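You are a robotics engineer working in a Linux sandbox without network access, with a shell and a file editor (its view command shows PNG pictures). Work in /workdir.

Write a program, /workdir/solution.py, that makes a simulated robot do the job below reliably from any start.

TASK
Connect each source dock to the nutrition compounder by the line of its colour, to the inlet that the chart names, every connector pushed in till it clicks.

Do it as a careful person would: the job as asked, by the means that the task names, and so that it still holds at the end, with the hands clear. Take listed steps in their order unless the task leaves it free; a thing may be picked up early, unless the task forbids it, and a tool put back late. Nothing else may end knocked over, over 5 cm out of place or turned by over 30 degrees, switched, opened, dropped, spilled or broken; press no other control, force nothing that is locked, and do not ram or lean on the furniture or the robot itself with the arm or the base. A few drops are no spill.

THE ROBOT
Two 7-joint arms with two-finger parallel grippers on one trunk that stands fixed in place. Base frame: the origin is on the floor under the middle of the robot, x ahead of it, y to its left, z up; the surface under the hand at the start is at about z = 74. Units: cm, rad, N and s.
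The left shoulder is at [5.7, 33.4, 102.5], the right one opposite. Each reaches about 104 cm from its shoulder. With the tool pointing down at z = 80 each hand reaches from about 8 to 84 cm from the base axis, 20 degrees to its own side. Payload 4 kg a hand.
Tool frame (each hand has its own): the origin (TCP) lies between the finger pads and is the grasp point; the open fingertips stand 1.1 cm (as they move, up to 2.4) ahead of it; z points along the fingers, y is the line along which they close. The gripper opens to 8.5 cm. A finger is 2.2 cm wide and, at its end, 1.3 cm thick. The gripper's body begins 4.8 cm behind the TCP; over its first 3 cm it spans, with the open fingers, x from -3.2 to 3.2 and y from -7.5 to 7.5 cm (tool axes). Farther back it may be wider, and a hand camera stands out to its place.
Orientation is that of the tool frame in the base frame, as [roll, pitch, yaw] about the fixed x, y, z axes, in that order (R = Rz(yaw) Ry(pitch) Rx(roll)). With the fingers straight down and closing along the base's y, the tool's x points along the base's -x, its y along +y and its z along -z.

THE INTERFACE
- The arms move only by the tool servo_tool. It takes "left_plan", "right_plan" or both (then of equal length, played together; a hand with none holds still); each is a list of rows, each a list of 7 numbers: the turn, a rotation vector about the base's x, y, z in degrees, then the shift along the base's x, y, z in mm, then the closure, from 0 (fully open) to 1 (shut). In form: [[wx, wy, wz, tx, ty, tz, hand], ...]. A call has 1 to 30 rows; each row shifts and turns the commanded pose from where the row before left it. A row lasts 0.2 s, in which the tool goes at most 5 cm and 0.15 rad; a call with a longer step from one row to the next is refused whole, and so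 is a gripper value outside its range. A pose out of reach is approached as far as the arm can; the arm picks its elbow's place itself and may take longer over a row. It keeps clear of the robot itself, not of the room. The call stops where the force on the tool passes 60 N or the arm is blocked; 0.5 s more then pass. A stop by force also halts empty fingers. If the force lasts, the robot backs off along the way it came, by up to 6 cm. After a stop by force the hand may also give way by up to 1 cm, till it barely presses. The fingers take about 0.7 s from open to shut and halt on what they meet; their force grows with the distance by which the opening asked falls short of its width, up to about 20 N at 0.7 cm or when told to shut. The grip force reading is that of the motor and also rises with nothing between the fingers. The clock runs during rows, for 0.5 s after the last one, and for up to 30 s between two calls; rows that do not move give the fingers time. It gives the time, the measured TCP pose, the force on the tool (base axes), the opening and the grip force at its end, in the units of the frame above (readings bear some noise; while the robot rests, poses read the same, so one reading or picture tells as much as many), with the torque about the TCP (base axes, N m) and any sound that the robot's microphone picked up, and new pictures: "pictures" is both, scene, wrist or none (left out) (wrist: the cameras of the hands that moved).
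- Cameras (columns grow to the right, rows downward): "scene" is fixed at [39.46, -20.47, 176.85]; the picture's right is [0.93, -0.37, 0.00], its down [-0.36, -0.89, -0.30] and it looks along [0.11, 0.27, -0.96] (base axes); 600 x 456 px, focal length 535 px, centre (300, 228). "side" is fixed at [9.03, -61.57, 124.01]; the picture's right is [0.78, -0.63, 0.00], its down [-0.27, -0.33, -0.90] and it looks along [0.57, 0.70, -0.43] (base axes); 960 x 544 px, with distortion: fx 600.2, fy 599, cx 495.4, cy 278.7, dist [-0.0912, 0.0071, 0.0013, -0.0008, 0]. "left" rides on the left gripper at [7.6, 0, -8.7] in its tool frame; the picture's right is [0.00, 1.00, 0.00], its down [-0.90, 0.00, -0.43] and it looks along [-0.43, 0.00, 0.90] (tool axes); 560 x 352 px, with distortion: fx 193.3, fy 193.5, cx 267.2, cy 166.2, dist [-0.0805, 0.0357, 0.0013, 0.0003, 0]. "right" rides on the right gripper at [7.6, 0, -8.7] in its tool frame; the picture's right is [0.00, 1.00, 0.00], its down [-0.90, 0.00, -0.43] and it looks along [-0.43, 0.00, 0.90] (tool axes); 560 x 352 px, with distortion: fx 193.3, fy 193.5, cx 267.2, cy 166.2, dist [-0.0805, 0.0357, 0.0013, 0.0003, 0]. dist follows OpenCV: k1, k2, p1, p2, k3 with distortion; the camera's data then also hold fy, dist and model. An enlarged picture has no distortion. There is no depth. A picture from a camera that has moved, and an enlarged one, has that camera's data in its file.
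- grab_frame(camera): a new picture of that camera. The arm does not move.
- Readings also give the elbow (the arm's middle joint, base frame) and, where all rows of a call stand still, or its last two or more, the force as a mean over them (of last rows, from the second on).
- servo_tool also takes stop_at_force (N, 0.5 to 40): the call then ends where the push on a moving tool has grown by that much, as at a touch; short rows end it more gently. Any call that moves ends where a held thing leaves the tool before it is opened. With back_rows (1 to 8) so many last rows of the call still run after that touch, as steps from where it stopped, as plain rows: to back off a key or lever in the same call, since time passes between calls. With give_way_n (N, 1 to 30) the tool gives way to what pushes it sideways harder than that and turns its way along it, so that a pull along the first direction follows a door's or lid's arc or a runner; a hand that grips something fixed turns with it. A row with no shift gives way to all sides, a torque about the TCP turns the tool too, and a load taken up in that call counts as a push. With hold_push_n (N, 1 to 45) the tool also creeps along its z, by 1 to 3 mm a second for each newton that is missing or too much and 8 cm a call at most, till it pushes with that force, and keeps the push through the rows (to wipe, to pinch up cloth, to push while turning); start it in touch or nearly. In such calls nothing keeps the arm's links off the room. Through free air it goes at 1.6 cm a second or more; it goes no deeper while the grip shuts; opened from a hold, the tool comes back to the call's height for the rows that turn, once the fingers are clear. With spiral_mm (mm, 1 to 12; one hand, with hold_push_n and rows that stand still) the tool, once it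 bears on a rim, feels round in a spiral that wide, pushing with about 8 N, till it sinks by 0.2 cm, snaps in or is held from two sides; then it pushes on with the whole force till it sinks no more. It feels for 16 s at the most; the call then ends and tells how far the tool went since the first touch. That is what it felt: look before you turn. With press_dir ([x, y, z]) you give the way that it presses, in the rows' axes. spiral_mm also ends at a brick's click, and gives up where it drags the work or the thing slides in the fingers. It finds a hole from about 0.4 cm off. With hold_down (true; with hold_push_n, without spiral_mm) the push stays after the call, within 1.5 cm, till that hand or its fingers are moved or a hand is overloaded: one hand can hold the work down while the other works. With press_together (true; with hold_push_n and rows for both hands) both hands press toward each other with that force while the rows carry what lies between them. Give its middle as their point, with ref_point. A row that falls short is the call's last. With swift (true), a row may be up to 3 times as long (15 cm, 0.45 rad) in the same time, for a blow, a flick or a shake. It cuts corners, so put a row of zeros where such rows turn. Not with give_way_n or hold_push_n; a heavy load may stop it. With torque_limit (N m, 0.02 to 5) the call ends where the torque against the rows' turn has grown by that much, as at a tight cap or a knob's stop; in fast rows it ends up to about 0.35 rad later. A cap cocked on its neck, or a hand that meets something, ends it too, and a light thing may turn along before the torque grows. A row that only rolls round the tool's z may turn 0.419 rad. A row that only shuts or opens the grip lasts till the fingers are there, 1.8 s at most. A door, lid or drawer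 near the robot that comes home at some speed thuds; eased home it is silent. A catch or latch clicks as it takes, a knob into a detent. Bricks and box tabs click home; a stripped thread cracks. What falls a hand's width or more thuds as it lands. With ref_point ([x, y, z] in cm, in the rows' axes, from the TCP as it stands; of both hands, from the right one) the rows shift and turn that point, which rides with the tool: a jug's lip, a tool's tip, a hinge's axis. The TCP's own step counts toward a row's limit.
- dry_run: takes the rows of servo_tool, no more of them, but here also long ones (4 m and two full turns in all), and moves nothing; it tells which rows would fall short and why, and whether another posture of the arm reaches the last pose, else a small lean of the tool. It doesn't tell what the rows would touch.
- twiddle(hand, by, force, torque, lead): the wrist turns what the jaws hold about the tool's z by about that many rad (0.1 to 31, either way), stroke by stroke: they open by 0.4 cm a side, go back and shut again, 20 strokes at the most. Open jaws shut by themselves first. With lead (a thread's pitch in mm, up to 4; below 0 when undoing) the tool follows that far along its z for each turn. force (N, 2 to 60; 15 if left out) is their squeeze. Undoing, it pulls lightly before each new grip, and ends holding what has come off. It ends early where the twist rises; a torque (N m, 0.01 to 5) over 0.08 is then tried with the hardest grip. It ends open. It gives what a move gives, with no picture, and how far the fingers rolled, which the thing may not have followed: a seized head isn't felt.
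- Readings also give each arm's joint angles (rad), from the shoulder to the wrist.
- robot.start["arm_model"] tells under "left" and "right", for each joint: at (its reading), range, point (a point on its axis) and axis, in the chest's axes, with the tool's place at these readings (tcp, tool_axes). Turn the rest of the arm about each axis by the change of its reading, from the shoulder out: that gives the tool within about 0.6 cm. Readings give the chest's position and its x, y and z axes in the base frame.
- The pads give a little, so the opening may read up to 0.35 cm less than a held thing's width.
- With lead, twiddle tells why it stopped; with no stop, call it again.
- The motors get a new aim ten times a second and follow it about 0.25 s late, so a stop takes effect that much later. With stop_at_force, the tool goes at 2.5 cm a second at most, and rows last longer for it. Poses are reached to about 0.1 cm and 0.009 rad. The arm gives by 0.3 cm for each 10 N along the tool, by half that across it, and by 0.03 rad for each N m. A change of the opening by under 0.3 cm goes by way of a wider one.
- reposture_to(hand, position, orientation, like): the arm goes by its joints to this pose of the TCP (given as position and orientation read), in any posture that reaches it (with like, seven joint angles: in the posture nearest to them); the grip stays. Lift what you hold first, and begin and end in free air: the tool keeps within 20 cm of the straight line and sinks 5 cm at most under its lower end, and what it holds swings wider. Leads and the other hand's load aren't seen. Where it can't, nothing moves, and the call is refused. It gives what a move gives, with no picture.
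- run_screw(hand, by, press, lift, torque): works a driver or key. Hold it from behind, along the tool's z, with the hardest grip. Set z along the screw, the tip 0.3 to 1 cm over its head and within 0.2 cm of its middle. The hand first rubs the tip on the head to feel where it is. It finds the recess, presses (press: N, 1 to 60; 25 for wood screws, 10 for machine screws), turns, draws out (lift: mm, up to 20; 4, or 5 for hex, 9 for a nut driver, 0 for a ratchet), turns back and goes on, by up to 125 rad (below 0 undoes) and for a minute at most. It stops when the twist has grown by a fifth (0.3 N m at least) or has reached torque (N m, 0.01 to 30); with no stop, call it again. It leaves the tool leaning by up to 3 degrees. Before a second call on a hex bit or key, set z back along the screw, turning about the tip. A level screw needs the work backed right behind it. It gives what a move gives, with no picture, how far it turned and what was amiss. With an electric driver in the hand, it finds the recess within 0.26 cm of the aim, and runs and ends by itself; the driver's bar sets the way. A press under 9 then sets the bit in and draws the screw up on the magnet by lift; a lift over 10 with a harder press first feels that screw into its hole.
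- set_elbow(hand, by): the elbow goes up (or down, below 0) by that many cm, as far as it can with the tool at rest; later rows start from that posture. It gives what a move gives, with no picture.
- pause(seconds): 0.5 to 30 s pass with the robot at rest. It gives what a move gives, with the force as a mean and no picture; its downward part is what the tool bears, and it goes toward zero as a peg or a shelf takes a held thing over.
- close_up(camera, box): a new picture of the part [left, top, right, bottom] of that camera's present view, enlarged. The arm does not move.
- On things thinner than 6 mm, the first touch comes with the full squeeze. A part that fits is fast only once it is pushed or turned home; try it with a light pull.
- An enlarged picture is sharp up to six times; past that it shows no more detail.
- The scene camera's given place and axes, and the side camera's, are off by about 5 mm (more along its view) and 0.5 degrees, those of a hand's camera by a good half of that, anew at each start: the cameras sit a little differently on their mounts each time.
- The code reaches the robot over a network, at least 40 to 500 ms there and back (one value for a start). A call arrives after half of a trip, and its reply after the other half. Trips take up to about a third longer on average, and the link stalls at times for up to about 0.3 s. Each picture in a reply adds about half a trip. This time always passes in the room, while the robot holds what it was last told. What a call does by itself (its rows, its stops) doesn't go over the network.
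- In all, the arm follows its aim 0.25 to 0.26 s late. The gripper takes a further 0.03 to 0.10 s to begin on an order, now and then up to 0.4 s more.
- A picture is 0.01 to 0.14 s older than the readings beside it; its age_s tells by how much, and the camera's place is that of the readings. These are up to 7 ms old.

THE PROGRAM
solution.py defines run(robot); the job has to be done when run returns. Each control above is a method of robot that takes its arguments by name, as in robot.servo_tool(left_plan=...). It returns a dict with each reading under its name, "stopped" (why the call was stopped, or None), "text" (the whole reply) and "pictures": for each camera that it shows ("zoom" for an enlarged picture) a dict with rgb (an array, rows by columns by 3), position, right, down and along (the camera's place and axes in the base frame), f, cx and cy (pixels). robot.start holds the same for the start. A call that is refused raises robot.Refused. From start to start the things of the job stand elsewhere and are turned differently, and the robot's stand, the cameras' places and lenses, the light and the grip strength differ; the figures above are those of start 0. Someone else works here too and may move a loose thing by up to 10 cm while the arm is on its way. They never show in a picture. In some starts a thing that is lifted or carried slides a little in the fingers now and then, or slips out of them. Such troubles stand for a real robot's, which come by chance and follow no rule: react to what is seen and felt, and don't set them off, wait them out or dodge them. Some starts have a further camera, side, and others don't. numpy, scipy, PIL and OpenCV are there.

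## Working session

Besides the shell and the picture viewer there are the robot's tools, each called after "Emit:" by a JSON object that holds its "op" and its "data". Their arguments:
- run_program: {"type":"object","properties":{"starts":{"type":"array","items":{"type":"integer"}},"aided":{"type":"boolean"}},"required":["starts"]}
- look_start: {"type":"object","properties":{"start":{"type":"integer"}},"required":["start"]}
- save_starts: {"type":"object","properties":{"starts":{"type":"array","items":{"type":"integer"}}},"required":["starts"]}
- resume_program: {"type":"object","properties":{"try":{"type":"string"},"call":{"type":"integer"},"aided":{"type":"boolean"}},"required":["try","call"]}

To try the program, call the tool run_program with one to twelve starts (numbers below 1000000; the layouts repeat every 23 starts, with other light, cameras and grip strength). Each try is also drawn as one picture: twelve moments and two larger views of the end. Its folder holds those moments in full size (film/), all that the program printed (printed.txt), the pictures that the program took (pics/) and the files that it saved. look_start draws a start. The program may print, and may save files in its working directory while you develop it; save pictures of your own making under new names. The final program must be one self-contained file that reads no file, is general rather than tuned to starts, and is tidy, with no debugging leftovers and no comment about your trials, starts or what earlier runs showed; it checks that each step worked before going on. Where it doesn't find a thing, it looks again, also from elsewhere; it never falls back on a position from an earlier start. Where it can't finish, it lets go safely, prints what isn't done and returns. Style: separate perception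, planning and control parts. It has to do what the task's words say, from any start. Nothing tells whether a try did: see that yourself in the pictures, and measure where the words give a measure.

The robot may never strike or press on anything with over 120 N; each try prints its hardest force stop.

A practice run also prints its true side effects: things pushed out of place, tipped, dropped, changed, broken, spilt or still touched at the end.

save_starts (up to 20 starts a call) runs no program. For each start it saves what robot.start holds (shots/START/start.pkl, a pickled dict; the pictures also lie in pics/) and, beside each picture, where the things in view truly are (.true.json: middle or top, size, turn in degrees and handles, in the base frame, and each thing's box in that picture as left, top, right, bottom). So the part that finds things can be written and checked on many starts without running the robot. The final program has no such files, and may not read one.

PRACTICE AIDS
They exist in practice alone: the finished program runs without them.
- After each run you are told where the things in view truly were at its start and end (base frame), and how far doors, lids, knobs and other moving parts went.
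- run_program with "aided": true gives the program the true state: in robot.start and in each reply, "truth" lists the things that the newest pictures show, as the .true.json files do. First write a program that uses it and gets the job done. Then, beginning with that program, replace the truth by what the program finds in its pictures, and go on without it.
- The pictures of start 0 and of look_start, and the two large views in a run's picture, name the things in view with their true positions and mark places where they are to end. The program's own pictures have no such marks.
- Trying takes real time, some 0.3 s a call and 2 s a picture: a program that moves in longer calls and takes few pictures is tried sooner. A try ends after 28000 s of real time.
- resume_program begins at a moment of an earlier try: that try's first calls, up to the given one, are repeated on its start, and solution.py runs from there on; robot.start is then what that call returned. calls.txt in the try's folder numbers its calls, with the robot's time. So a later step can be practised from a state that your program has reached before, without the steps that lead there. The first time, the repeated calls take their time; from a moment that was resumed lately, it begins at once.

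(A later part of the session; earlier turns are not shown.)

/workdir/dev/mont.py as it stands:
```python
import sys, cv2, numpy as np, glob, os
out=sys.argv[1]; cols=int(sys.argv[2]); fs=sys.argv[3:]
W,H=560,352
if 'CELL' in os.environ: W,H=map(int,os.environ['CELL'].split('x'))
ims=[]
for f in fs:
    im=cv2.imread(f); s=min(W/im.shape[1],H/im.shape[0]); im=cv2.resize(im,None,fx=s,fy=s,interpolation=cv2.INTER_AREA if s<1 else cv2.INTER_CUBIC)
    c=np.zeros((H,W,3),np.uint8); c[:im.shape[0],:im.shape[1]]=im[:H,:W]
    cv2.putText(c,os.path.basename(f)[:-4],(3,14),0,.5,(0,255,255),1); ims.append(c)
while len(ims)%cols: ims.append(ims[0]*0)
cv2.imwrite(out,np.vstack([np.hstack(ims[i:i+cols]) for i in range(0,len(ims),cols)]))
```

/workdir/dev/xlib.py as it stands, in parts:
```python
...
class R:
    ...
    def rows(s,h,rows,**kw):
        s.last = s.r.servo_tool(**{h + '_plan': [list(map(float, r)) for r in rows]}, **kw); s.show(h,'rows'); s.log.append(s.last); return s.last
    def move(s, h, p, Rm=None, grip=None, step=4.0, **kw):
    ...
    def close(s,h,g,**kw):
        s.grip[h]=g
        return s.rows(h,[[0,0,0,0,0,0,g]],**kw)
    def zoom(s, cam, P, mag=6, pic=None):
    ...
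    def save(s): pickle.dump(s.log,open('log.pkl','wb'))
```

Emit:
{"op": "run_program", "data": {"starts": [0,1], "aided": true}}

```text
start 0: the program ran to its end; ended at 296 s after 165 calls; force stops 0; side effects: none; picture: runs/005_start0/film.png
truly, at the start (base frame, cm): yellow line middle [55.5, 9.2, 74.3]; yellow connector middle [68.0, 13.8, 74.7], turned -102.0 degrees; yellow connector middle [65.1, 0.1, 74.7], turned -102.0 degrees; red line middle [48.9, 31.3, 74.3]; red connector middle [56.6, 42.2, 74.7], turned -67.0 degrees; red connector middle [62.1, 29.3, 74.7], turned -67.0 degrees; green line middle [45.0, -25.0, 74.3]; green connector middle [55.0, -16.3, 74.7], turned -81.0 degrees; green connector middle [57.3, -30.1, 74.7], turned -80.0 degrees; blue line middle [46.7, 15.6, 74.4]; blue connector middle [59.7, 18.3, 74.7], turned -110.0 degrees; blue connector middle [54.9, 5.1, 74.8], turned -110.0 degrees; amino acid bottle middle [76.3, 30.5, 87.9], turned -90.0 degrees; glucose bottle middle [76.3, 22.0, 87.9], turned -90.0 degrees; saline bottle middle [76.3, -12.0, 87.9], turned -90.0 degrees; sterile water bottle middle [76.3, -20.5, 87.9], turned -90.0 degrees
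truly, at the end (base frame, cm): yellow line middle [69.7, 10.0, 79.9]; yellow connector middle [65.5, 26.8, 75.5], turned -98.0 degrees; yellow connector middle [61.2, 3.4, 74.8], turned -113.0 degrees; red line middle [56.7, 12.8, 76.0]; red connector middle [70.1, 22.0, 79.0], turned -89.0 degrees; red connector middle [61.5, 1.1, 75.3], turned -106.0 degrees; green line middle [60.1, -0.2, 77.0]; green connector middle [70.1, 11.6, 79.0], turned -89.0 degrees; green connector middle [70.1, -12.0, 78.9], turned -90.0 degrees; blue line middle [56.9, -10.8, 75.6]; blue connector middle [60.5, 6.7, 74.8], turned -33.0 degrees; blue connector middle [70.1, -20.5, 79.0], turned -91.0 degrees; amino acid bottle middle [76.3, 30.5, 87.9], turned -90.0 degrees
]}
    {'name': 'blue connector', 'centre': [70.1, -20.5, 79.0], 'size': [1.5, 1.5, 4.3], 'yaw': -91.0, 'tilt': 90, 'foot_top_z': [78.2, 79.8]}
move right [60.66, -1.31, 95.52] F [1.1, -0.1, 0.4] T [-0.01, 0.06, 0.03] open 2.72 0.1 stop None t 291.4 [] []
      err [-0.11  0.    0.03] [-0.19  0.02 -0.18] q [0.051, 1.129, -1.552, 1.382, 1.567, 1.578, 1.714]
move right [39.92, -49.99, 100.02] F [-0.3, 0.2, 0.2] T [0.0, 0.01, -0.01] open 2.72 0.1 stop None t 295.1 [] []
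      err [-0.08  0.01  0.02] [ 0.19  0.08 -0.  ] q [-1.445, 1.271, -2.281, 2.096, 1.243, 1.684, 2.325]
    {'name': 'yellow line', 'centre': [69.7, 10.0, 79.9], 'corners': [[66.5, 24.9, 77.1], [66.5, 24.9, 77.1], [63.7, 2.4, 74.8], [71.3, 1.1, 78.1]], 'top_z': 83.5}
    {'name': 'yellow connector', 'centre': [65.5, 26.8, 75.5], 'size': [1.5, 1.5, 4.3], 'yaw': -98.0, 'tilt': 52, 'foot_top_z': [73.4, 77.6]}
    {'name': 'yellow connector', 'centre': [61.2, 3.4, 74.8], 'size': [1.5, 1.5, 4.3], 'yaw': -113.0, 'tilt': 90, 'foot_top_z': [73.9, 75.6]}
    {'name': 'red line', 'centre': [56.7, 12.8, 76.0], 'corners': [[67.5, 21.9, 79.0], [57.6, 20.1, 76.4], [52.3, 7.3, 74.2], [59.3, 0.8, 76.7]], 'top_z': 79.0}
    {'name': 'red connector', 'centre': [70.1, 22.0, 79.0], 'size': [1.5, 1.5, 4.3], 'yaw': -89.0, 'tilt': 91, 'foot_top_z': [78.1, 79.9]}
    {'name': 'red connector', 'centre': [61.5, 1.1, 75.3], 'size': [1.5, 1.5, 4.3], 'yaw': -106.0, 'tilt': 58, 'foot_top_z': [73.3, 77.4]}
    {'name': 'green line', 'centre': [60.1, -0.2, 77.0], 'corners': [[67.4, -12.0, 78.9], [67.4, 11.5, 78.9], [58.2, 7.7, 76.5], [58.8, -8.4, 76.5]], 'top_z': 78.9}
    {'name': 'green connector', 'centre': [70.1, 11.6, 79.0], 'size': [1.5, 1.5, 4.3], 'yaw': -89.0, 'tilt': 91, 'foot_top_z': [78.1, 79.9]}
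    {'name': 'green connector', 'centre': [70.1, -12.0, 78.9], 'size': [1.5, 1.5, 4.3], 'yaw': -90.0, 'tilt': 92, 'foot_top_z': [78.0, 79.9]}
    {'name': 'blue line', 'centre': [56.9, -10.8, 75.6], 'corners': [[67.4, -20.4, 79.0], [59.1, 4.5, 74.8], [53.6, -4.3, 74.2], [58.7, -19.0, 76.8]], 'top_z': 79.0}
    {'name': 'blue connector', 'centre': [60.5, 6.7, 74.8], 'size': [1.5, 1.5, 4.3], 'yaw': -33.0, 'tilt': 90, 'foot_top_z': [73.8, 75.7]}
    {'name': 'blue connector', 'centre': [70.1, -20.5, 79.0], 'size': [1.5, 1.5, 4.3], 'yaw': -91.0, 'tilt': 90, 'foot_top_z': [78.2, 79.8]}
    {'name': 'amino acid bottle', 'centre': [76.3, 30.5, 87.9], 'size': [6.0, 6.0, 13.5], 'yaw': -90.0, 'tilt': 0, 'foot_top_z': [81.2, 94.7]}

start 1: the program ran to its end; ended at 242 s after 165 calls; force stops 0; side effects: none; picture: runs/005_start1/film.png
truly, at the start (base frame, cm): yellow line middle [50.8, -12.3, 74.3]; yellow connector middle [61.8, -4.6, 74.7], turned -85.0 degrees; yellow connector middle [62.5, -18.6, 74.7], turned -88.0 degrees; red line middle [50.5, 37.4, 74.3]; red connector middle [63.7, 38.5, 74.7], turned -117.0 degrees; red connector middle [57.4, 26.0, 74.7], turned -117.0 degrees; green line middle [50.6, -13.8, 74.5]; green connector middle [63.8, -13.5, 74.7], turned -121.0 degrees; green connector middle [56.7, -25.6, 74.7], turned -121.0 degrees; blue line middle [53.3, 18.9, 74.3]; blue connector middle [66.6, 18.1, 74.7], turned -125.0 degrees; blue connector middle [58.5, 6.7, 74.7], turned -125.0 degrees; saline bottle middle [76.2, -17.0, 87.9], turned -90.0 degrees; sterile water bottle middle [76.2, -25.5, 87.9], turned -90.0 degrees; glucose bottle middle [76.3, 17.0, 87.9], turned -90.0 degrees; amino acid bottle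 middle [76.3, 25.5, 87.9], turned -90.0 degrees
truly, at the end (base frame, cm): yellow line middle [65.6, -12.2, 76.0]; yellow connector middle [54.2, -18.5, 74.8], turned 68.0 degrees; yellow connector middle [70.0, 2.1, 79.0], turned -87.0 degrees; red line middle [59.5, 7.0, 76.7]; red connector middle [70.0, 16.9, 79.0], turned -88.0 degrees; red connector middle [70.1, -2.2, 79.0], turned -91.0 degrees; green line middle [64.3, -25.8, 77.2]; green connector middle [56.7, -17.6, 75.0], turned -94.0 degrees; green connector middle [52.0, -25.6, 74.9], turned -117.0 degrees; blue line middle [59.4, -16.0, 76.9]; blue connector middle [70.0, -6.6, 78.9], turned -91.0 degrees; blue connector middle [70.1, -25.5, 78.9], turned -91.0 degrees
{'name': 'blue connector', 'centre': [70.0, -6.6, 78.9], 'size': [1.5, 1.5, 4.3], 'yaw': -91.0, 'tilt': 93, 'foot_top_z': [77.9, 79.9]}
    {'name': 'blue connector', 'centre': [70.1, -25.5, 78.9], 'size': [1.5, 1.5, 4.3], 'yaw': -91.0, 'tilt': 92, 'foot_top_z': [78.1, 79.8]}
move right [61.01, -6.51, 95.17] F [0.6, -0.4, -0.6] T [0.0, 0.02, 0.01] open 2.77 0.0 stop None t 237.5 [] []
      err [ 0.2  -0.11  0.04] [ 0.08  0.19 -0.28] q [0.052, 0.733, -0.906, 1.494, 1.037, 1.026, 1.892]
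move right [39.71, -50.41, 99.89] F [-0.1, 0.5, 0.7] T [0.03, -0.04, -0.03] open 2.72 0.1 stop None t 241.5 [] []
      err [-0.29 -0.41 -0.11] [-0.02  0.02  0.2 ] q [-1.847, 0.735, -1.852, 2.093, 0.862, 0.942, 2.81]
    {'name': 'yellow line', 'centre': [65.6, -12.2, 76.0], 'corners': [[67.3, 2.0, 79.0], [66.2, 1.8, 79.0], [56.7, -19.5, 74.8], [66.2, -21.1, 74.4]], 'top_z': 79.1}
    {'name': 'yellow connector', 'centre': [54.2, -18.5, 74.8], 'size': [1.5, 1.5, 4.3], 'yaw': 68.0, 'tilt': 90, 'foot_top_z': [74.0, 75.6]}
    {'name': 'yellow connector', 'centre': [70.0, 2.1, 79.0], 'size': [1.5, 1.5, 4.3], 'yaw': -87.0, 'tilt': 90, 'foot_top_z': [78.0, 80.0]}
    {'name': 'red line', 'centre': [59.5, 7.0, 76.7], 'corners': [[67.5, -2.2, 79.0], [67.4, 16.8, 79.0], [57.0, 13.3, 76.0], [56.9, 0.5, 75.8]], 'top_z': 79.0}
    {'name': 'red connector', 'centre': [70.0, 16.9, 79.0], 'size': [1.5, 1.5, 4.3], 'yaw': -88.0, 'tilt': 90, 'foot_top_z': [78.1, 79.9]}
    {'name': 'red connector', 'centre': [70.1, -2.2, 79.0], 'size': [1.5, 1.5, 4.3], 'yaw': -91.0, 'tilt': 90, 'foot_top_z': [78.2, 79.8]}
    {'name': 'green line', 'centre': [64.3, -25.8, 77.2], 'corners': [[70.1, -25.3, 80.1], [59.1, -18.1, 75.9], [54.4, -26.7, 74.7], [66.6, -31.5, 75.5]], 'top_z': 80.8}
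    {'name': 'green connector', 'centre': [56.7, -17.6, 75.0], 'size': [1.5, 1.5, 4.3], 'yaw': -94.0, 'tilt': 70, 'foot_top_z': [73.3, 76.7]}
    {'name': 'green connector', 'centre': [52.0, -25.6, 74.9], 'size': [1.5, 1.5, 4.3], 'yaw': -117.0, 'tilt': 94, 'foot_top_z': [73.7, 76.0]}
    {'name': 'blue line', 'centre': [59.4, -16.0, 76.9], 'corners': [[67.5, -25.4, 78.9], [67.4, -6.6, 78.8], [56.9, -9.7, 76.1], [56.1, -21.6, 76.3]], 'top_z': 78.9}
    {'name': 'blue connector', 'centre': [70.0, -6.6, 78.9], 'size': [1.5, 1.5, 4.3], 'yaw': -91.0, 'tilt': 93, 'foot_top_z': [77.9, 79.9]}
    {'name': 'blue connector', 'centre': [70.1, -25.5, 78.9], 'size': [1.5, 1.5, 4.3], 'yaw': -91.0, 'tilt': 92, 'foot_top_z': [78.1, 79.8]}
```

```bash
cd /workdir; grep -v '^      err' runs/005_start0/printed.txt | sed -e "s/'size': \[1.5, 1.5, 4.3\], //; s/stop stopped in row/STOP/; s/(.* hand): the force on the tool changed by as much as was asked; the commanded pose now lies on the row's line, as far along as the tool got//g; s/'foot_top_z.*//" | cut -c1-200 | sed -n 3,100p
```

```text
red [([68.0, 13.8, 74.7], -12.0, 90), ([65.1, 0.1, 74.7], -12.0, 90), ([56.6, 42.2, 74.7], 23.0, 90), ([62.1, 29.3, 74.7], 23.0, 90), ([55.0, -16.3, 74.7], 9.0, 90), ([57.3, -30.1, 74.7], 10.0, 90), (
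move left [59.38, 28.19, 90.47] F [-0.6, 0.1, 0.6] T [0.0, 0.01, 0.01] open 2.74 0.1 stop None t 11.5 [] []
move left [59.13, 28.05, 80.22] F [0.0, -0.5, 0.3] T [0.01, 0.0, 0.0] open 2.74 0.1 stop None t 12.9 [] []
move left [60.89, 28.72, 76.72] F [-0.1, 0.5, 0.6] T [0.03, 0.05, -0.01] open 2.74 0.1 stop None t 16.3 [] []
rows left [60.88, 28.73, 76.7] F [-0.8, 0.2, -0.6] T [0.02, 0.01, 0.0] open 1.51 19.8 stop None t 17.7 [] []
move left [58.88, 28.85, 86.8] F [-0.1, -0.5, 0.8] T [-0.04, 0.01, -0.02] open 1.51 20.1 stop None t 19.2 [] []
move left [60.03, 2.76, 88.88] F [0.0, -0.1, 0.3] T [0.02, -0.02, -0.02] open 1.45 19.5 stop None t 21.4 [] []
move left [66.55, 2.8, 81.02] F [0.5, -0.2, 0.5] T [-0.02, 0.03, 0.01] open 1.45 19.8 stop None t 22.9 [] []
    {'name': 'red line', 'centre': [53.2, 10.9, 75.7], 'corners': [[65.2, 2.8, 78.8], [53.8, 25.8, 75.0], [48.4, 16.9, 74.5], [55.1, 3.5, 76.5]], 'top_z': 78.8}
    {'name': 'red connector', 'centre': [55.3, 28.0, 74.8], 'yaw': -34.0, 'tilt': 87, 
    {'name': 'red connector', 'centre': [67.8, 2.8, 79.2], 'yaw': -92.0, 'tilt': 97, 
move left [66.45, 2.85, 80.96] F [-0.5, 0.1, 0.5] T [0.03, -0.02, 0.02] open 1.45 20.1 stop None t 24.7 [] []
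rows left [67.84, 2.83, 80.87] F [-1.9, 0.9, -1.7] T [0.04, 0.07, 0.01] open 1.45 19.5 stop None t 26.2 [] []
rows left [67.97, 2.78, 80.75] F [-4.0, -0.1, -2.1] T [0.01, 0.14, 0.0] open 1.45 19.9 stop None t 27.6 [] []
rows left [68.15, 2.8, 80.77] F [-3.0, 1.0, -2.5] T [0.01, 0.13, 0.02] open 1.45 19.7 stop None t 29.1 [] []
rows left [68.22, 2.78, 80.78] F [-6.5, 1.6, -2.1] T [0.01, 0.16, 0.03] open 1.45 19.8 stop None t 30.5 [] []
rows left [68.34, 2.78, 80.78] F [-9.1, 2.3, -1.6] T [0.05, 0.24, 0.09] open 1.45 19.8 stop None t 31.9 [] []
rows left [68.39, 2.78, 80.79] F [-10.3, 2.5, -1.9] T [0.06, 0.25, 0.05] open 1.45 19.4 stop None t 33.4 [] []
rows left [68.68, 2.78, 80.8] F [-9.5, 1.7, -0.5] T [0.04, 0.25, 0.08] open 1.45 20.0 stop None t 34.8 [] []
rows left [68.83, 2.79, 80.8] F [-9.4, 2.1, -0.9] T [0.06, 0.24, 0.09] open 1.45 19.8 stop None t 36.2 ['heard: snap'] ['heard']
rows left [68.85, 2.77, 80.81] F [-16.6, 3.5, 2.4] T [0.06, 0.28, 0.1] open 1.45 19.6 stop None t 37.7 [] []
rows left [68.86, 2.77, 80.82] F [-17.6, 4.6, 2.7] T [0.07, 0.33, 0.13] open 1.45 20.1 stop None t 39.2 [] []
    {'name': 'red line', 'centre': [54.8, 10.4, 75.9], 'corners': [[67.5, 2.8, 78.8], [54.0, 25.5, 74.9], [49.5, 16.1, 74.5], [56.7, 3.3, 76.7]], 'top_z': 78.8}
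    {'name': 'red connector', 'centre': [55.2, 27.8, 74.8], 'yaw': -28.0, 'tilt': 87, 
    {'name': 'red connector', 'centre': [70.1, 2.8, 78.9], 'yaw': -90.0, 'tilt': 93, 
rows left [68.86, 2.78, 80.81] F [-15.1, 2.2, 1.8] T [0.08, 0.34, 0.1] open 1.45 20.1 stop None t 41.1 [] []
rows left [68.86, 2.78, 80.81] F [-13.1, 3.9, 1.5] T [0.05, 0.29, 0.08] open 1.45 19.8 stop None t 42.5 [] []
rows left [68.85, 2.78, 80.8] F [-9.4, 1.6, -0.9] T [0.04, 0.29, 0.09] open 1.45 19.8 stop None t 44.0 [] []
rows left [68.85, 2.79, 80.8] F [-5.7, 1.2, -1.1] T [0.01, 0.28, 0.01] open 1.45 19.6 stop None t 45.5 [] []
rows left [68.85, 2.79, 80.8] F [-3.2, 0.6, -3.1] T [0.01, 0.21, 0.04] open 1.45 19.5 stop None t 46.9 [] []
rows left [68.83, 2.8, 80.82] F [-0.4, -0.2, -5.4] T [0.02, 0.22, -0.05] open 1.45 20.2 stop None t 48.4 [] []
rows left [68.82, 2.8, 80.83] F [3.2, 1.4, -4.1] T [-0.03, 0.09, 0.01] open 1.45 19.8 stop None t 49.8 [] []
rows left [68.82, 2.8, 80.84] F [4.7, -0.7, -4.8] T [0.0, 0.1, -0.02] open 1.45 19.8 stop None t 51.3 [] []
    {'name': 'red line', 'centre': [54.8, 10.4, 75.9], 'corners': [[67.5, 2.8, 78.8], [54.0, 25.5, 74.9], [49.6, 16.1, 74.5], [56.7, 3.3, 76.7]], 'top_z': 78.8}
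    {'name': 'red connector', 'centre': [55.2, 27.8, 74.8], 'yaw': -28.0, 'tilt': 87, 
    {'name': 'red connector', 'centre': [70.1, 2.8, 78.9], 'yaw': -91.0, 'tilt': 93, 
rows left [68.82, 2.8, 80.9] F [-0.9, -0.1, 1.0] T [0.0, -0.03, 0.01] open 2.76 0.0 stop None t 53.4 [] []
move left [66.78, 2.75, 84.58] F [0.1, -0.4, -0.1] T [0.01, 0.04, 0.01] open 2.76 0.1 stop None t 54.6 [] []
    {'name': 'red line', 'centre': [54.8, 10.4, 75.9], 'corners': [[67.5, 2.8, 78.8], [54.0, 25.5, 74.9], [49.6, 16.1, 74.5], [56.7, 3.3, 76.7]], 'top_z': 78.8}
    {'name': 'red connector', 'centre': [55.2, 27.8, 74.8], 'yaw': -28.0, 'tilt': 87, 
    {'name': 'red connector', 'centre': [70.1, 2.8, 78.9], 'yaw': -91.0, 'tilt': 92, 
move left [60.88, 2.86, 94.97] F [0.1, 0.3, -0.1] T [-0.01, 0.01, -0.01] open 2.76 0.1 stop None t 57.1 [] []
move left [39.86, 50.14, 99.96] F [0.3, -1.4, 0.2] T [0.01, 0.02, -0.02] open 2.76 0.0 stop None t 60.7 [] []
red [([68.0, 13.8, 74.8], -12.0, 90), ([65.1, 0.1, 74.8], -12.0, 90), ([55.2, 27.8, 74.8], 62.0, 87), ([70.1, 2.8, 78.9], -1.0, 92), ([55.0, -16.3, 74.7], 9.0, 90), ([57.3, -30.1, 74.7], 10.0, 90), ([
move left [53.8, 24.88, 90.49] F [0.8, 1.3, 0.8] T [-0.04, 0.0, -0.05] open 2.76 0.0 stop None t 64.4 [] []
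move left [53.85, 25.1, 80.42] F [-0.2, -0.2, -0.5] T [0.03, 0.0, -0.01] open 2.76 0.1 stop None t 65.8 [] []
move left [54.47, 26.57, 76.98] F [-0.4, -0.2, -0.4] T [-0.01, 0.01, 0.0] open 2.76 0.1 stop None t 68.4 [] []
rows left [54.47, 26.58, 77.0] F [-0.3, -0.2, 0.7] T [0.0, -0.01, 0.0] open 1.5 19.9 stop None t 69.8 [] []
move left [52.47, 26.45, 86.85] F [0.1, -0.7, -0.2] T [0.07, 0.01, 0.02] open 1.5 19.6 stop None t 71.4 [] []
move left [60.04, 22.23, 89.02] F [0.3, -0.2, -0.6] T [0.03, 0.02, 0.01] open 1.5 19.9 stop None t 74.3 [] []
move left [66.55, 21.89, 81.07] F [0.4, 0.2, -0.5] T [-0.01, 0.03, 0.03] open 1.5 20.2 stop None t 75.7 [] []
    {'name': 'red line', 'centre': [58.5, 11.8, 76.8], 'corners': [[67.5, 2.8, 78.8], [65.3, 21.9, 79.0], [55.2, 18.1, 76.1], [57.1, 4.8, 76.3]], 'top_z': 79.0}
    {'name': 'red connector', 'centre': [67.9, 21.9, 78.9], 'yaw': -89.0, 'tilt': 87, 
    {'name': 'red connector', 'centre': [70.1, 2.8, 78.9], 'yaw': -91.0, 'tilt': 92, 
move left [66.37, 22.04, 81.34] F [0.3, -1.0, -0.1] T [-0.05, 0.01, 0.0] open 1.5 19.5 stop None t 77.5 [] []
rows left [68.79, 21.98, 81.11] F [-0.8, 0.9, -2.4] T [0.02, 0.12, 0.01] open 1.46 20.0 STOP 19 "] ['heard']
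rows left [68.74, 21.99, 81.19] F [3.9, -0.5, -4.7] T [0.02, 0.05, -0.03] open 1.46 20.1 stop None t 83.5 [] []
rows left [68.75, 21.98, 81.21] F [0.1, -0.5, -0.4] T [-0.02, 0.01, -0.02] open 2.78 0.1 stop None t 85.6 [] []
move left [66.83, 22.0, 84.89] F [0.3, 0.3, -0.5] T [-0.03, 0.02, 0.0] open 2.78 0.0 stop None t 86.7 [] []
    {'name': 'red line', 'centre': [59.6, 12.3, 76.7], 'corners': [[67.5, 2.8, 78.9], [67.5, 22.0, 79.1], [57.2, 18.7, 75.8], [57.4, 5.3, 76.1]], 'top_z': 79.1}
    {'name': 'red connector', 'centre': [70.1, 22.0, 79.0], 'yaw': -90.0, 'tilt': 89, 
    {'name': 'red connector', 'centre': [70.1, 2.8, 78.9], 'yaw': -91.0, 'tilt': 92, 
move left [60.72, 22.0, 95.26] F [0.8, 0.8, 0.0] T [-0.01, -0.01, 0.0] open 2.78 0.0 stop None t 89.2 [] []
move left [39.99, 49.87, 100.08] F [0.5, -0.5, -0.7] T [0.04, -0.03, 0.05] open 2.78 0.1 stop None t 91.9 [] []
yellow [([68.0, 13.8, 74.8], -12.0, 90), ([65.1, 0.1, 74.8], -12.0, 90), ([70.1, 22.0, 79.0], 0.0, 89), ([70.1, 2.8, 78.9], -1.0, 92), ([55.0, -16.3, 74.7], 9.0, 90), ([57.3, -30.1, 74.7], 10.0, 90), 
move left [64.97, 14.66, 90.52] F [0.1, -0.2, 0.6] T [0.01, -0.02, 0.02] open 2.78 0.0 stop None t 96.4 [] []
move left [65.02, 14.37, 80.27] F [-0.2, -0.4, 0.5] T [-0.01, 0.02, 0.05] open 2.78 0.1 stop None t 97.9 [] []
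move left [66.65, 14.05, 76.83] F [-0.3, 0.1, -0.4] T [0.04, -0.03, 0.03] open 2.78 0.1 stop None t 101.1 [] []
rows left [66.66, 14.08, 76.83] F [0.4, -0.1, -0.9] T [0.03, 0.04, -0.03] open 1.48 20.4 stop None t 102.4 [] []
move left [64.67, 14.12, 86.75] F [0.1, 0.3, 0.4] T [-0.02, 0.02, -0.01] open 1.48 19.8 stop None t 104.5 [] []
move left [59.99, 30.49, 89.11] F [-0.3, -0.2, -1.4] T [0.05, 0.02, 0.02] open 1.48 19.5 stop None t 106.4 [] []
move left [66.49, 30.57, 81.16] F [0.5, 0.0, -0.2] T [-0.03, 0.0, 0.02] open 1.48 19.6 stop None t 108.6 [] []
    {'name': 'yellow line', 'centre': [58.1, 19.1, 76.0], 'corners': [[64.4, 4.3, 74.8], [65.2, 30.7, 79.1], [54.8, 25.8, 76.6], [64.4, 4.3, 74.8]], 'top_z': 79.1}
    {'name': 'yellow connector', 'centre': [67.8, 30.7, 79.1], 'yaw': -90.0, 'tilt': 90, 
    {'name': 'yellow connector', 'centre': [66.1, 2.3, 74.8], 'yaw': -141.0, 'tilt': 90, 
move left [66.52, 30.41, 80.94] F [-0.8, -0.3, -0.2] T [-0.03, 0.01, 0.01] open 1.48 19.7 stop None t 111.2 [] []
rows left [69.05, 30.52, 80.7] F [-0.2, -0.1, 0.5] T [0.01, 0.05, 0.0] open 1.48 19.3 STOP 19 "] []
rows left [69.02, 30.51, 80.74] F [3.5, -0.6, 1.8] T [0.0, -0.05, 0.04] open 1.48 19.9 stop None t 117.3 [] []
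rows left [68.77, 30.5, 80.62] F [0.1, 0.4, 0.2] T [-0.01, -0.02, 0.0] open 2.8 0.0 stop None t 118.5 [] []
move left [67.09, 30.54, 84.28] F [0.1, 0.8, -0.1] T [-0.05, 0.0, -0.03] open 2.8 0.1 stop None t 119.6 [] []
    {'name': 'yellow line', 'centre': [59.0, 19.1, 75.7], 'corners': [[67.0, 30.4, 78.7], [56.5, 25.9, 76.1], [56.4, 12.6, 74.3], [64.6, 4.4, 74.8]], 'top_z': 78.7}
    {'name': 'yellow connector', 'centre': [69.7, 30.5, 78.9], 'yaw': -89.0, 'tilt': 93, 
    {'name': 'yellow connector', 'centre': [66.3, 2.4, 74.8], 'yaw': -140.0, 'tilt': 90, 
move left [60.75, 30.5, 94.62] F [-0.9, 0.2, -0.4] T [0.01, 0.0, 0.02] open 2.8 0.1 stop None t 122.6 [] []
move left [39.95, 49.85, 99.97] F [0.2, 0.1, 0.6] T [0.03, 0.02, -0.04] open 2.8 0.1 stop None t 125.0 [] []
yellow [([69.7, 30.5, 78.9], 1.0, 93), ([66.3, 2.4, 74.8], -50.0, 90), ([70.1, 22.0, 79.0], 0.0, 90), ([70.1, 2.8, 79.0], -1.0, 92), ([55.0, -16.3, 74.7], 9.0, 90), ([57.3, -30.1, 74.7], 10.0, 90), ([
move left [64.44, 4.76, 90.33] F [0.6, 0.5, -0.4] T [0.04, 0.04, 0.02] open 2.8 0.0 stop None t 129.1 [] []
move left [64.31, 4.87, 80.48] F [-0.4, 0.1, 0.6] T [0.0, -0.03, 0.03] open 2.8 0.2 stop None t 130.5 [] []
move left [65.3, 3.62, 77.24] F [0.3, 1.0, 3.7] T [-0.06, 0.01, 0.0] open 2.8 0.1 STOP 2 "] []
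rows left [65.33, 3.64, 77.5] F [-1.1, 2.6, 6.8] T [0.0, -0.02, 0.03] open 0.39 19.4 stop None t 134.9 [] []
move left [63.17, 3.64, 87.14] F [-1.3, -1.2, -0.3] T [0.07, 0.03, 0.0] open 0.39 19.8 stop None t 136.6 ['heard: pop'] ['heard']
move left [60.12, 7.24, 89.02] F [-0.3, -0.2, -0.1] T [0.0, 0.02, 0.03] open 0.39 19.5 stop None t 139.0 [] []
move left [66.47, 7.19, 81.68] F [-0.1, 0.6, 0.8] T [0.03, 0.04, -0.02] open 0.39 19.9 stop None t 140.4 [] []
    {'name': 'yellow line', 'centre': [59.7, 18.8, 75.8], 'corners': [[66.3, 4.6, 74.8], [67.0, 30.4, 78.8], [56.7, 25.5, 76.3], [58.1, 11.8, 74.3]], 'top_z': 78.8}
    {'name': 'yellow connector', 'centre': [69.7, 30.5, 78.9], 'yaw': -89.0, 'tilt': 93, 
    {'name': 'yellow connector', 'centre': [68.2, 2.7, 74.8], 'yaw': -134.0, 'tilt': 90, 
move left [66.46, 7.19, 81.69] F [-0.5, -0.1, 0.1] T [-0.03, 0.02, 0.01] open 0.39 19.7 stop None t 142.2 [] []
rows left [69.59, 7.09, 81.93] F [-2.3, 0.3, 2.0] T [0.06, 0.0, 0.0] open 0.39 20.0 STOP 20 "] []
```

```bash
cd /workdir/runs/005_start0/pics; CELL=450x342 python3 /workdir/dev/mont.py /workdir/dev/m.png 4 $(python3 -c "
import glob
f=sorted(glob.glob('*scene.png'))
print(' '.join(f[i] for i in [2,6,8,10,12,14,16,18,20,22,24,26,28,30,32,len(f)-1]))")
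```

```text
(no output)
```

View /workdir/dev/m.png

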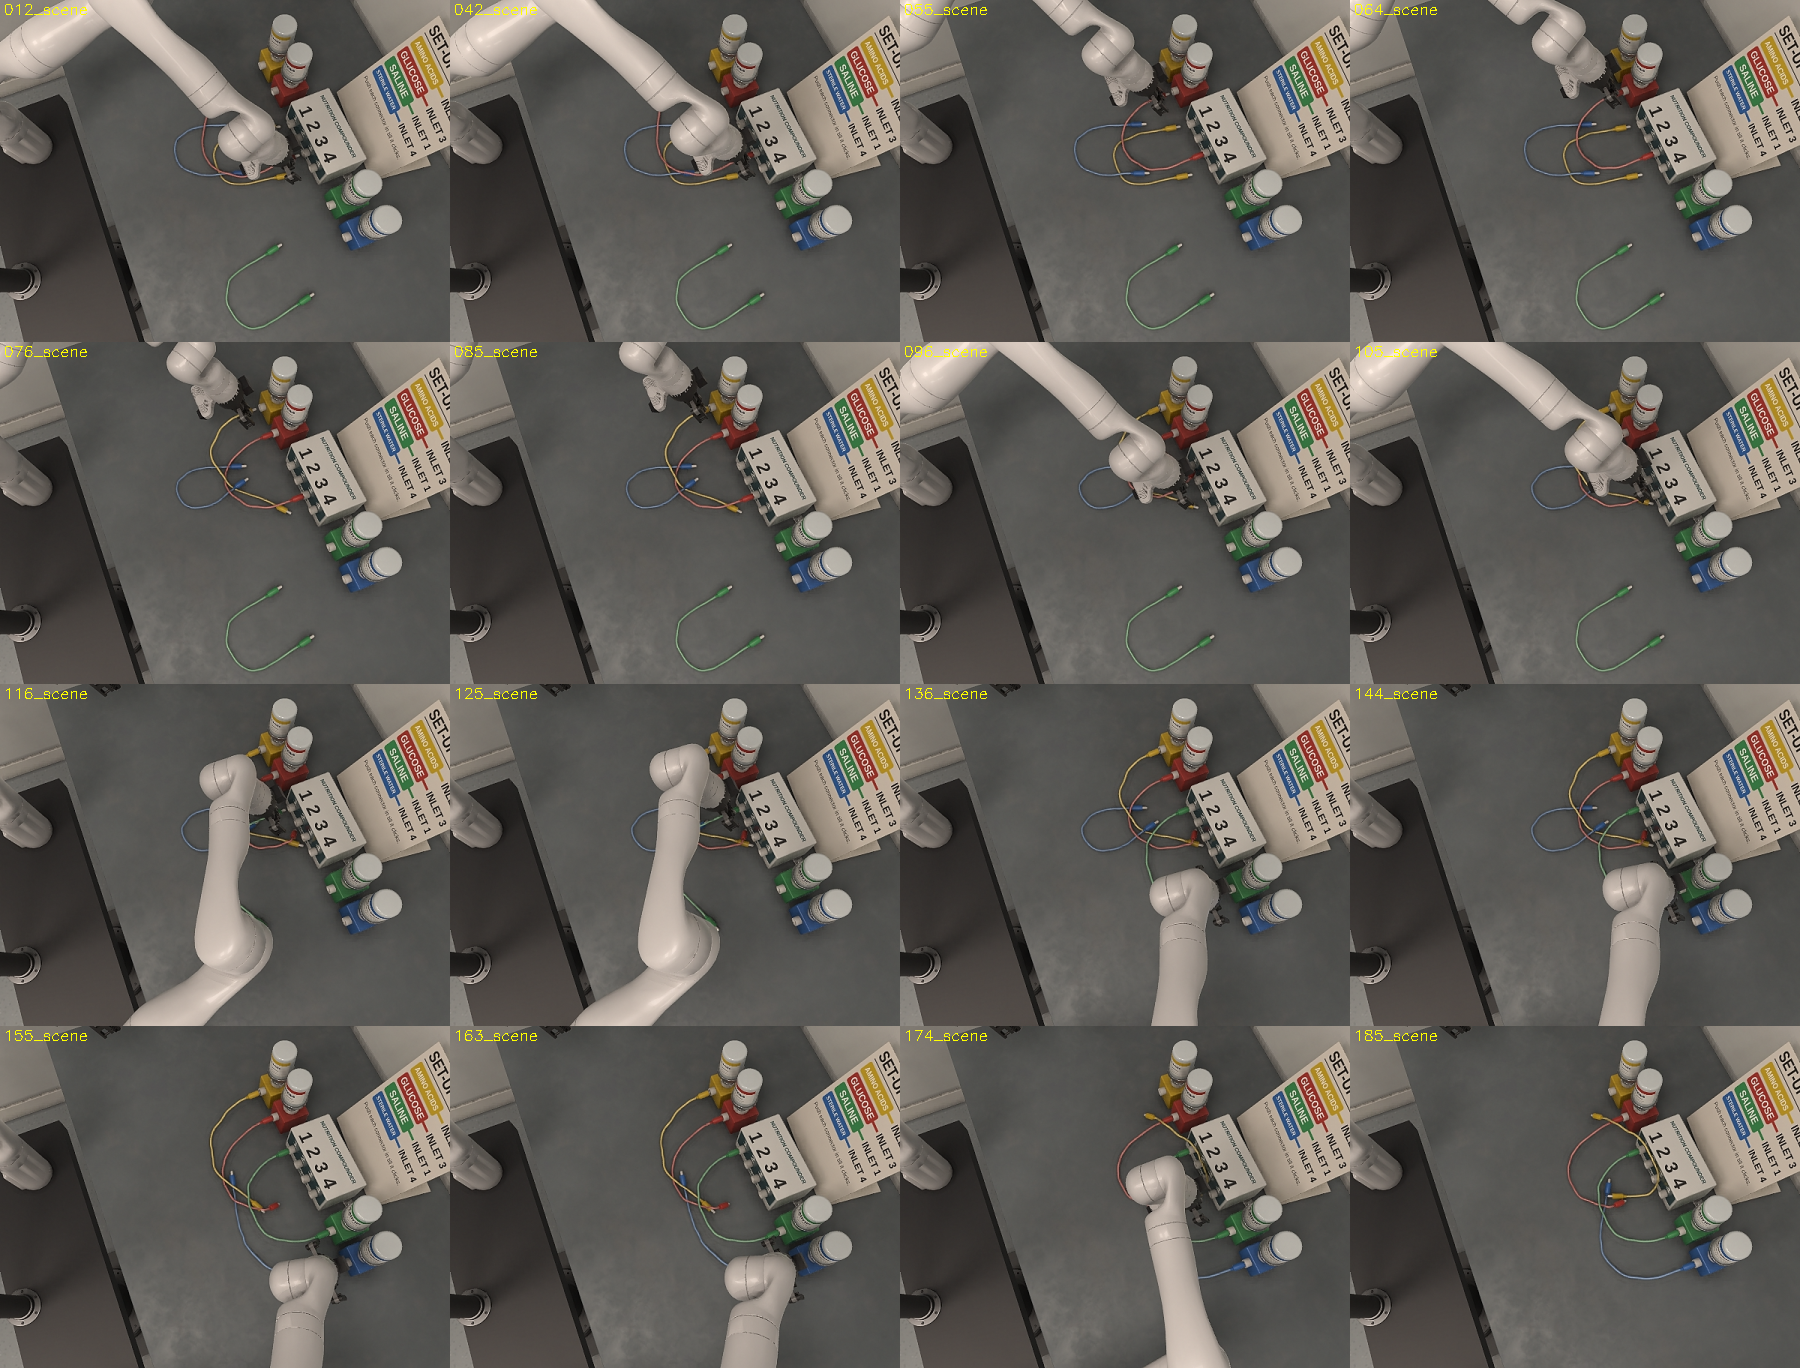

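```bash
cd /workdir; grep -n ' 111.2 s\| 108.6 s\| 24.7 s' runs/005_start0/calls.txt; grep -h 'STOP\|stopped in row\|heard' runs/005_start1/printed.txt | cut -c1-110,240-300 | head -30; cat > solution.py <<'E'
import sys; sys.path.insert(0,'/workdir/dev')
from xlib import *
def run(robot):
    r = R(robot); h='left'; r.grip[h]=1
    r.zoom(h,[69,30.5,79],6)
    for i in range(14):
        r.rows(h,[[0,0,0,15 if i==0 else 1.5,0,0,1]]+[[0,0,0,0,0,0,1]]*2)
        print('     ',[(t['centre'],t['yaw'],t['tilt']) for t in r.last['truth'] if t['name']=='yellow connector'])
        if i%2==1: r.zoom(h,[70,30.5,79],6)
E
```

```text
12:12 24.7 s servo_tool
64:64 108.6 s servo_tool
66:66 111.2 s servo_tool
move left [55.98, 26.74, 77.04] F [0.1, -0.4, 1.5] T [-0.01, 0.01, 0.01] open 2.76 0.2 stop stopped in row 2 ( the tool got t 16.4 ["stopped in row 2 (left hand): the forc
rows left [68.41, -2.27, 81.33] F [-9.5, 4.1, 2.1] T [0.12, 0.14, 0.14] open 1.48 37.5 stop None t 32.6 ['hear
rows left [68.59, 16.96, 80.94] F [-3.7, 0.3, 2.2] T [0.01, -0.05, -0.04] open 1.49 37.5 stop stopped in row 1 as the tool got t 73.0 ['heard: snap', "stopped in row 16 (l
rows left [68.81, 25.48, 80.93] F [-0.3, 0.1, 0.4] T [0.01, 0.05, -0.04] open 1.46 38.5 stop stopped in row 18as the tool got t 100.2 ['heard: snap', "stopped in row 18 (l
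move left [55.67, -3.01, 76.74] F [-0.2, 1.0, 2.8] T [0.04, -0.03, 0.01] open 2.76 0.1 stop stopped in row 1 ( the tool got t 115.5 ["stopped in row 1 (left hand): the for
rows left [68.6, 2.22, 80.47] F [-0.2, 0.3, 0.5] T [-0.01, 0.08, 0.01] open 1.43 37.8 stop stopped in row 17 ( the tool got t 127.5 ['heard: snap', "stopped in row 17 (lef
move right [60.21, -25.26, 89.11] F [0.4, 4.4, -1.9] T [0.04, 0.03, 0.13] open 1.5 37.8 stop None t 200.8 ['he
rows right [68.48, -25.4, 81.05] F [-1.6, -0.2, 0.0] T [-0.01, 0.03, 0.0] open 1.5 38.2 stop stopped in row 16 as the tool got t 206.7 ['heard: snap', "stopped in row 16 (
rows right [68.98, -6.57, 81.11] F [-2.7, -3.1, 1.2] T [-0.01, 0.06, -0.05] open 1.5 38.1 stop stopped in row ng as the tool got t 232.7 ['heard: snap', "stopped in row 18
```

Emit:
{"op": "resume_program", "data": {"try": "runs/005_start0", "call": 66, "aided": true}}

```text
start 0: the program crashed; ended at 108 s after 0 calls; force stops 0; side effects: feed yellow a is still touched; picture: runs/006_start0/film.png
truly, at the start (base frame, cm): yellow line middle [55.5, 9.2, 74.3]; yellow connector middle [68.0, 13.8, 74.7], turned -102.0 degrees; yellow connector middle [65.1, 0.1, 74.7], turned -102.0 degrees; red line middle [48.9, 31.3, 74.3]; red connector middle [56.6, 42.2, 74.7], turned -67.0 degrees; red connector middle [62.1, 29.3, 74.7], turned -67.0 degrees; green line middle [45.0, -25.0, 74.3]; green connector middle [55.0, -16.3, 74.7], turned -81.0 degrees; green connector middle [57.3, -30.1, 74.7], turned -80.0 degrees; blue line middle [46.7, 15.6, 74.4]; blue connector middle [59.7, 18.3, 74.7], turned -110.0 degrees; blue connector middle [54.9, 5.1, 74.8], turned -110.0 degrees; amino acid bottle middle [76.3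, 30.5, 87.9], turned -90.0 degrees; glucose bottle middle [76.3, 22.0, 87.9], turned -90.0 degrees; saline bottle middle [76.3, -12.0, 87.9], turned -90.0 degrees; sterile water bottle middle [76.3, -20.5, 87.9], turned -90.0 degrees
truly, at the end (base frame, cm): yellow line middle [57.9, 19.1, 76.2]; yellow connector middle [67.7, 30.5, 78.8], turned -89.0 degrees; yellow connector middle [65.7, 2.2, 74.8], turned -142.0 degrees; red line middle [59.6, 12.9, 76.9]; red connector middle [70.1, 22.0, 79.0], turned -90.0 degrees; red connector middle [70.1, 2.8, 79.0], turned -91.0 degrees; green line middle [45.0, -25.0, 74.3]; green connector middle [55.0, -16.3, 74.7], turned -81.0 degrees; green connector middle [57.3, -30.1, 74.7], turned -80.0 degrees; blue line middle [48.1, 16.6, 74.3]; blue connector middle [59.7, 18.3, 74.8], turned -110.0 degrees; blue connector middle [58.4, 14.1, 74.8], turned -69.0 degrees; amino acid bottle middle [76.3, 30.5, 87.9], turned -90.0 degrees; glucose bottle middle [76.3, 22.0, 87.9], turned -90.0 degrees; set-up chart middle [96.0, 2.5, 88.1], turned -97.0 degrees; saline bottle middle [76.3, -12.0, 87.9], turned -90.0 degrees
Traceback (most recent call last):
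  File "solution.py", line 5, in run
    r.zoom(h,[69,30.5,79],6)
    ~~~~~~^^^^^^^^^^^^^^^^^^
  File "/workdir/dev/xlib.py", line 36, in zoom
    p,Rm=s.pose(cam); pic=dict(s.r.start['pictures'][cam])
                               ~~~~~~~~~~~~~~~~~~~~~^^^^^
KeyError: 'left'
```

```bash
cd /workdir; sed -i "s/pic=dict(s.r.start\['pictures'\]\[cam\])/pic=dict(f=193.3,cx=267.2,cy=166.2,rgb=np.zeros((352,560)))/" dev/xlib.py; sed -i "s/r.last\['truth'\]/r.last.get('truth',[])/" solution.py
```

```text
(no output)
```

Emit:
{"op": "resume_program", "data": {"try": "runs/005_start0", "call": 66, "aided": true}}

```text
start 0: the program ran to its end; ended at 132 s after 22 calls; force stops 0; side effects: feed yellow a is still touched; picture: runs/007_start0/film.png
truly, at the start (base frame, cm): yellow line middle [55.5, 9.2, 74.3]; yellow connector middle [68.0, 13.8, 74.7], turned -102.0 degrees; yellow connector middle [65.1, 0.1, 74.7], turned -102.0 degrees; red line middle [48.9, 31.3, 74.3]; red connector middle [56.6, 42.2, 74.7], turned -67.0 degrees; red connector middle [62.1, 29.3, 74.7], turned -67.0 degrees; green line middle [45.0, -25.0, 74.3]; green connector middle [55.0, -16.3, 74.7], turned -81.0 degrees; green connector middle [57.3, -30.1, 74.7], turned -80.0 degrees; blue line middle [46.7, 15.6, 74.4]; blue connector middle [59.7, 18.3, 74.7], turned -110.0 degrees; blue connector middle [54.9, 5.1, 74.8], turned -110.0 degrees; amino acid bottle middle [76.3, 30.5, 87.9], turned -90.0 degrees; glucose bottle middle [76.3, 22.0, 87.9], turned -90.0 degrees; saline bottle middle [76.3, -12.0, 87.9], turned -90.0 degrees; sterile water bottle middle [76.3, -20.5, 87.9], turned -90.0 degrees
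truly, at the end (base frame, cm): yellow line middle [59.2, 19.1, 75.0]; yellow connector middle [69.8, 30.5, 78.4], turned -89.0 degrees; yellow connector middle [66.4, 2.5, 74.8], turned -140.0 degrees; red line middle [59.6, 12.8, 76.8]; red connector middle [70.1, 22.0, 79.0], turned -90.0 degrees; red connector middle [70.1, 2.8, 79.0], turned -91.0 degrees; green line middle [45.0, -25.0, 74.3]; green connector middle [55.0, -16.3, 74.7], turned -81.0 degrees; green connector middle [57.3, -30.1, 74.7], turned -80.0 degrees; blue line middle [48.1, 16.6, 74.3]; blue connector middle [59.7, 18.3, 74.8], turned -110.0 degrees; blue connector middle [58.6, 13.6, 74.8], turned -73.0 degrees; amino acid bottle middle [76.3, 30.5, 87.9], turned -90.0 degrees; glucose bottle middle [76.3, 22.0, 87.9], turned -90.0 degrees; set-up chart middle [96.0, 2.5, 88.1], turned -97.0 degrees; saline bottle middle [76.3, -12.0, 87.9], turned -90.0 degrees
stop None t 109.7 [] []
      [([69.2, 30.5, 78.9], -90.0, 93), ([66.3, 2.3, 74.8], -141.0, 90)]
rows left [67.79, 30.47, 80.96] F [-5.2, -0.1, 0.3] T [0.01, 0.03, 0.03] open 1.47 20.1 stop None t 111.1 [] []
      [([69.3, 30.5, 78.9], -90.0, 93), ([66.3, 2.3, 74.8], -141.0, 90)]
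rows left [68.01, 30.5, 80.96] F [-4.3, -0.1, 1.7] T [0.03, 0.05, 0.06] open 1.47 20.5 stop None t 113.0 [] []
      [([69.5, 30.5, 78.9], -90.0, 93), ([66.3, 2.4, 74.8], -140.0, 90)]
rows left [68.04, 30.5, 80.96] F [-3.9, 0.6, 0.5] T [0.01, 0.03, 0.04] open 1.47 20.0 stop None t 114.4 [] []
      [([69.5, 30.5, 78.9], -90.0, 93), ([66.3, 2.4, 74.8], -140.0, 90)]
rows left [68.14, 30.5, 80.8] F [-5.5, 0.0, 1.0] T [0.03, 0.1, 0.03] open 1.47 19.7 stop None t 116.3 [] []
      [([69.6, 30.5, 78.8], -90.0, 96), ([66.3, 2.4, 74.8], -140.0, 90)]
rows left [68.16, 30.49, 80.75] F [-6.7, 0.5, 1.3] T [0.02, 0.14, 0.05] open 1.47 19.9 stop None t 117.7 [] []
      [([69.6, 30.5, 78.7], -90.0, 97), ([66.3, 2.4, 74.8], -140.0, 90)]
rows left [68.19, 30.49, 80.72] F [-10.3, -0.4, 0.3] T [0.01, 0.18, 0.01] open 1.47 19.7 stop None t 119.6 [] []
      [([69.6, 30.5, 78.7], -90.0, 98), ([66.3, 2.4, 74.8], -140.0, 90)]
rows left [68.26, 30.48, 80.63] F [-10.8, 0.4, 0.0] T [0.01, 0.22, 0.08] open 1.47 20.3 stop None t 121.1 [] []
      [([69.7, 30.5, 78.6], -90.0, 100), ([66.3, 2.4, 74.8], -140.0, 90)]
rows left [68.37, 30.49, 80.66] F [-11.6, 1.9, 0.7] T [0.07, 0.26, 0.05] open 1.47 19.5 stop None t 123.0 [] []
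      [([69.7, 30.5, 78.6], -89.0, 102), ([66.4, 2.4, 74.8], -140.0, 90)]
rows left [68.49, 30.49, 80.64] F [-11.8, 1.1, -0.7] T [0.02, 0.29, 0.05] open 1.47 19.8 stop None t 124.4 [] []
      [([69.7, 30.5, 78.5], -89.0, 103), ([66.4, 2.4, 74.8], -140.0, 90)]
rows left [68.55, 30.49, 80.6] F [-14.2, 0.7, 0.1] T [0.02, 0.34, 0.03] open 1.47 19.5 stop None t 126.4 [] []
      [([69.7, 30.5, 78.5], -90.0, 105), ([66.4, 2.5, 74.8], -140.0, 90)]
rows left [68.64, 30.47, 80.52] F [-15.8, 0.9, 0.4] T [0.03, 0.37, 0.04] open 1.47 20.1 stop None t 127.8 [] []
      [([69.8, 30.5, 78.4], -89.0, 107), ([66.4, 2.5, 74.8], -140.0, 90)]
rows left [68.67, 30.45, 80.51] F [-17.4, 1.5, 0.4] T [0.0, 0.37, 0.0] open 1.47 19.3 stop None t 129.7 [] []
      [([69.8, 30.5, 78.4], -89.0, 107), ([66.4, 2.5, 74.8], -140.0, 90)]
rows left [68.72, 30.47, 80.49] F [-18.8, 1.5, 0.9] T [0.05, 0.39, 0.01] open 1.47 19.6 stop None t 131.1 [] []
      [([69.8, 30.5, 78.4], -89.0, 108), ([66.4, 2.5, 74.8], -140.0, 90)]
```

```bash
cd /workdir; cat > solution.py <<'E'
import sys; sys.path.insert(0,'/workdir/dev')
from xlib import *
def run(robot):
    r = R(robot); h='right'
    r.move('left',[45,45,104])
    cam=robot.start['pictures']['side']['position']
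    for k,(P,g) in enumerate([([50,-20,98],0.68),([50,-20,98],0.68),([50,-20,98],0.0),([50,-20,98],0.83)]):
        P=np.array(P,float); d=P+[0,0,8]-cam; d/=np.linalg.norm(d)
        z=np.array([0,0,-1.]); z-=d*(d@z); z/=np.linalg.norm(z)
        O=np.column_stack([np.cross(d,z),d,z]) if k==0 else np.column_stack([-d,np.cross(z,-d),z])
        r.move(h,P,O,grip=g); r.close(h,g)
        r.zoom('side',P-z*9,1.7)
    r.save()
E
cat > dev/table.py <<'E'
import pickle,numpy as np,cv2
out=[]
for s in [0,7,19,20,22,15]:
    p=pickle.load(open(f'shots/{s}/start.pkl','rb'))['pictures']['scene']
    X,Y=np.meshgrid(np.arange(115,10,-.25),np.arange(80,-80,-.25),indexing='ij')
    V=np.stack([X,Y,X*0+74],-1)-p['position']
    u=p['cx']+p['f']*(V@p['right'])/(V@p['along']); v=p['cy']+p['f']*(V@p['down'])/(V@p['along'])
    im=cv2.remap(p['rgb'],u.astype('f4'),v.astype('f4'),1)[:,:,::-1].copy()
    for x in range(20,115,10): cv2.line(im,(0,int((115-x)*4)),(20,int((115-x)*4)),(0,255,255)); cv2.putText(im,str(x),(22,int((115-x)*4)+4),0,.4,(0,255,255))
    for y in range(-70,80,10): cv2.putText(im,str(y),(int((80-y)*4)-8,12),0,.35,(0,255,255)); cv2.line(im,(int((80-y)*4),14),(int((80-y)*4),24),(0,255,255))
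    out.append(im)
cv2.imwrite('dev/m2.png',np.vstack([np.hstack(out[:3]),np.hstack(out[3:])]))
E
python3 dev/table.py
```

```text
(no output)
```

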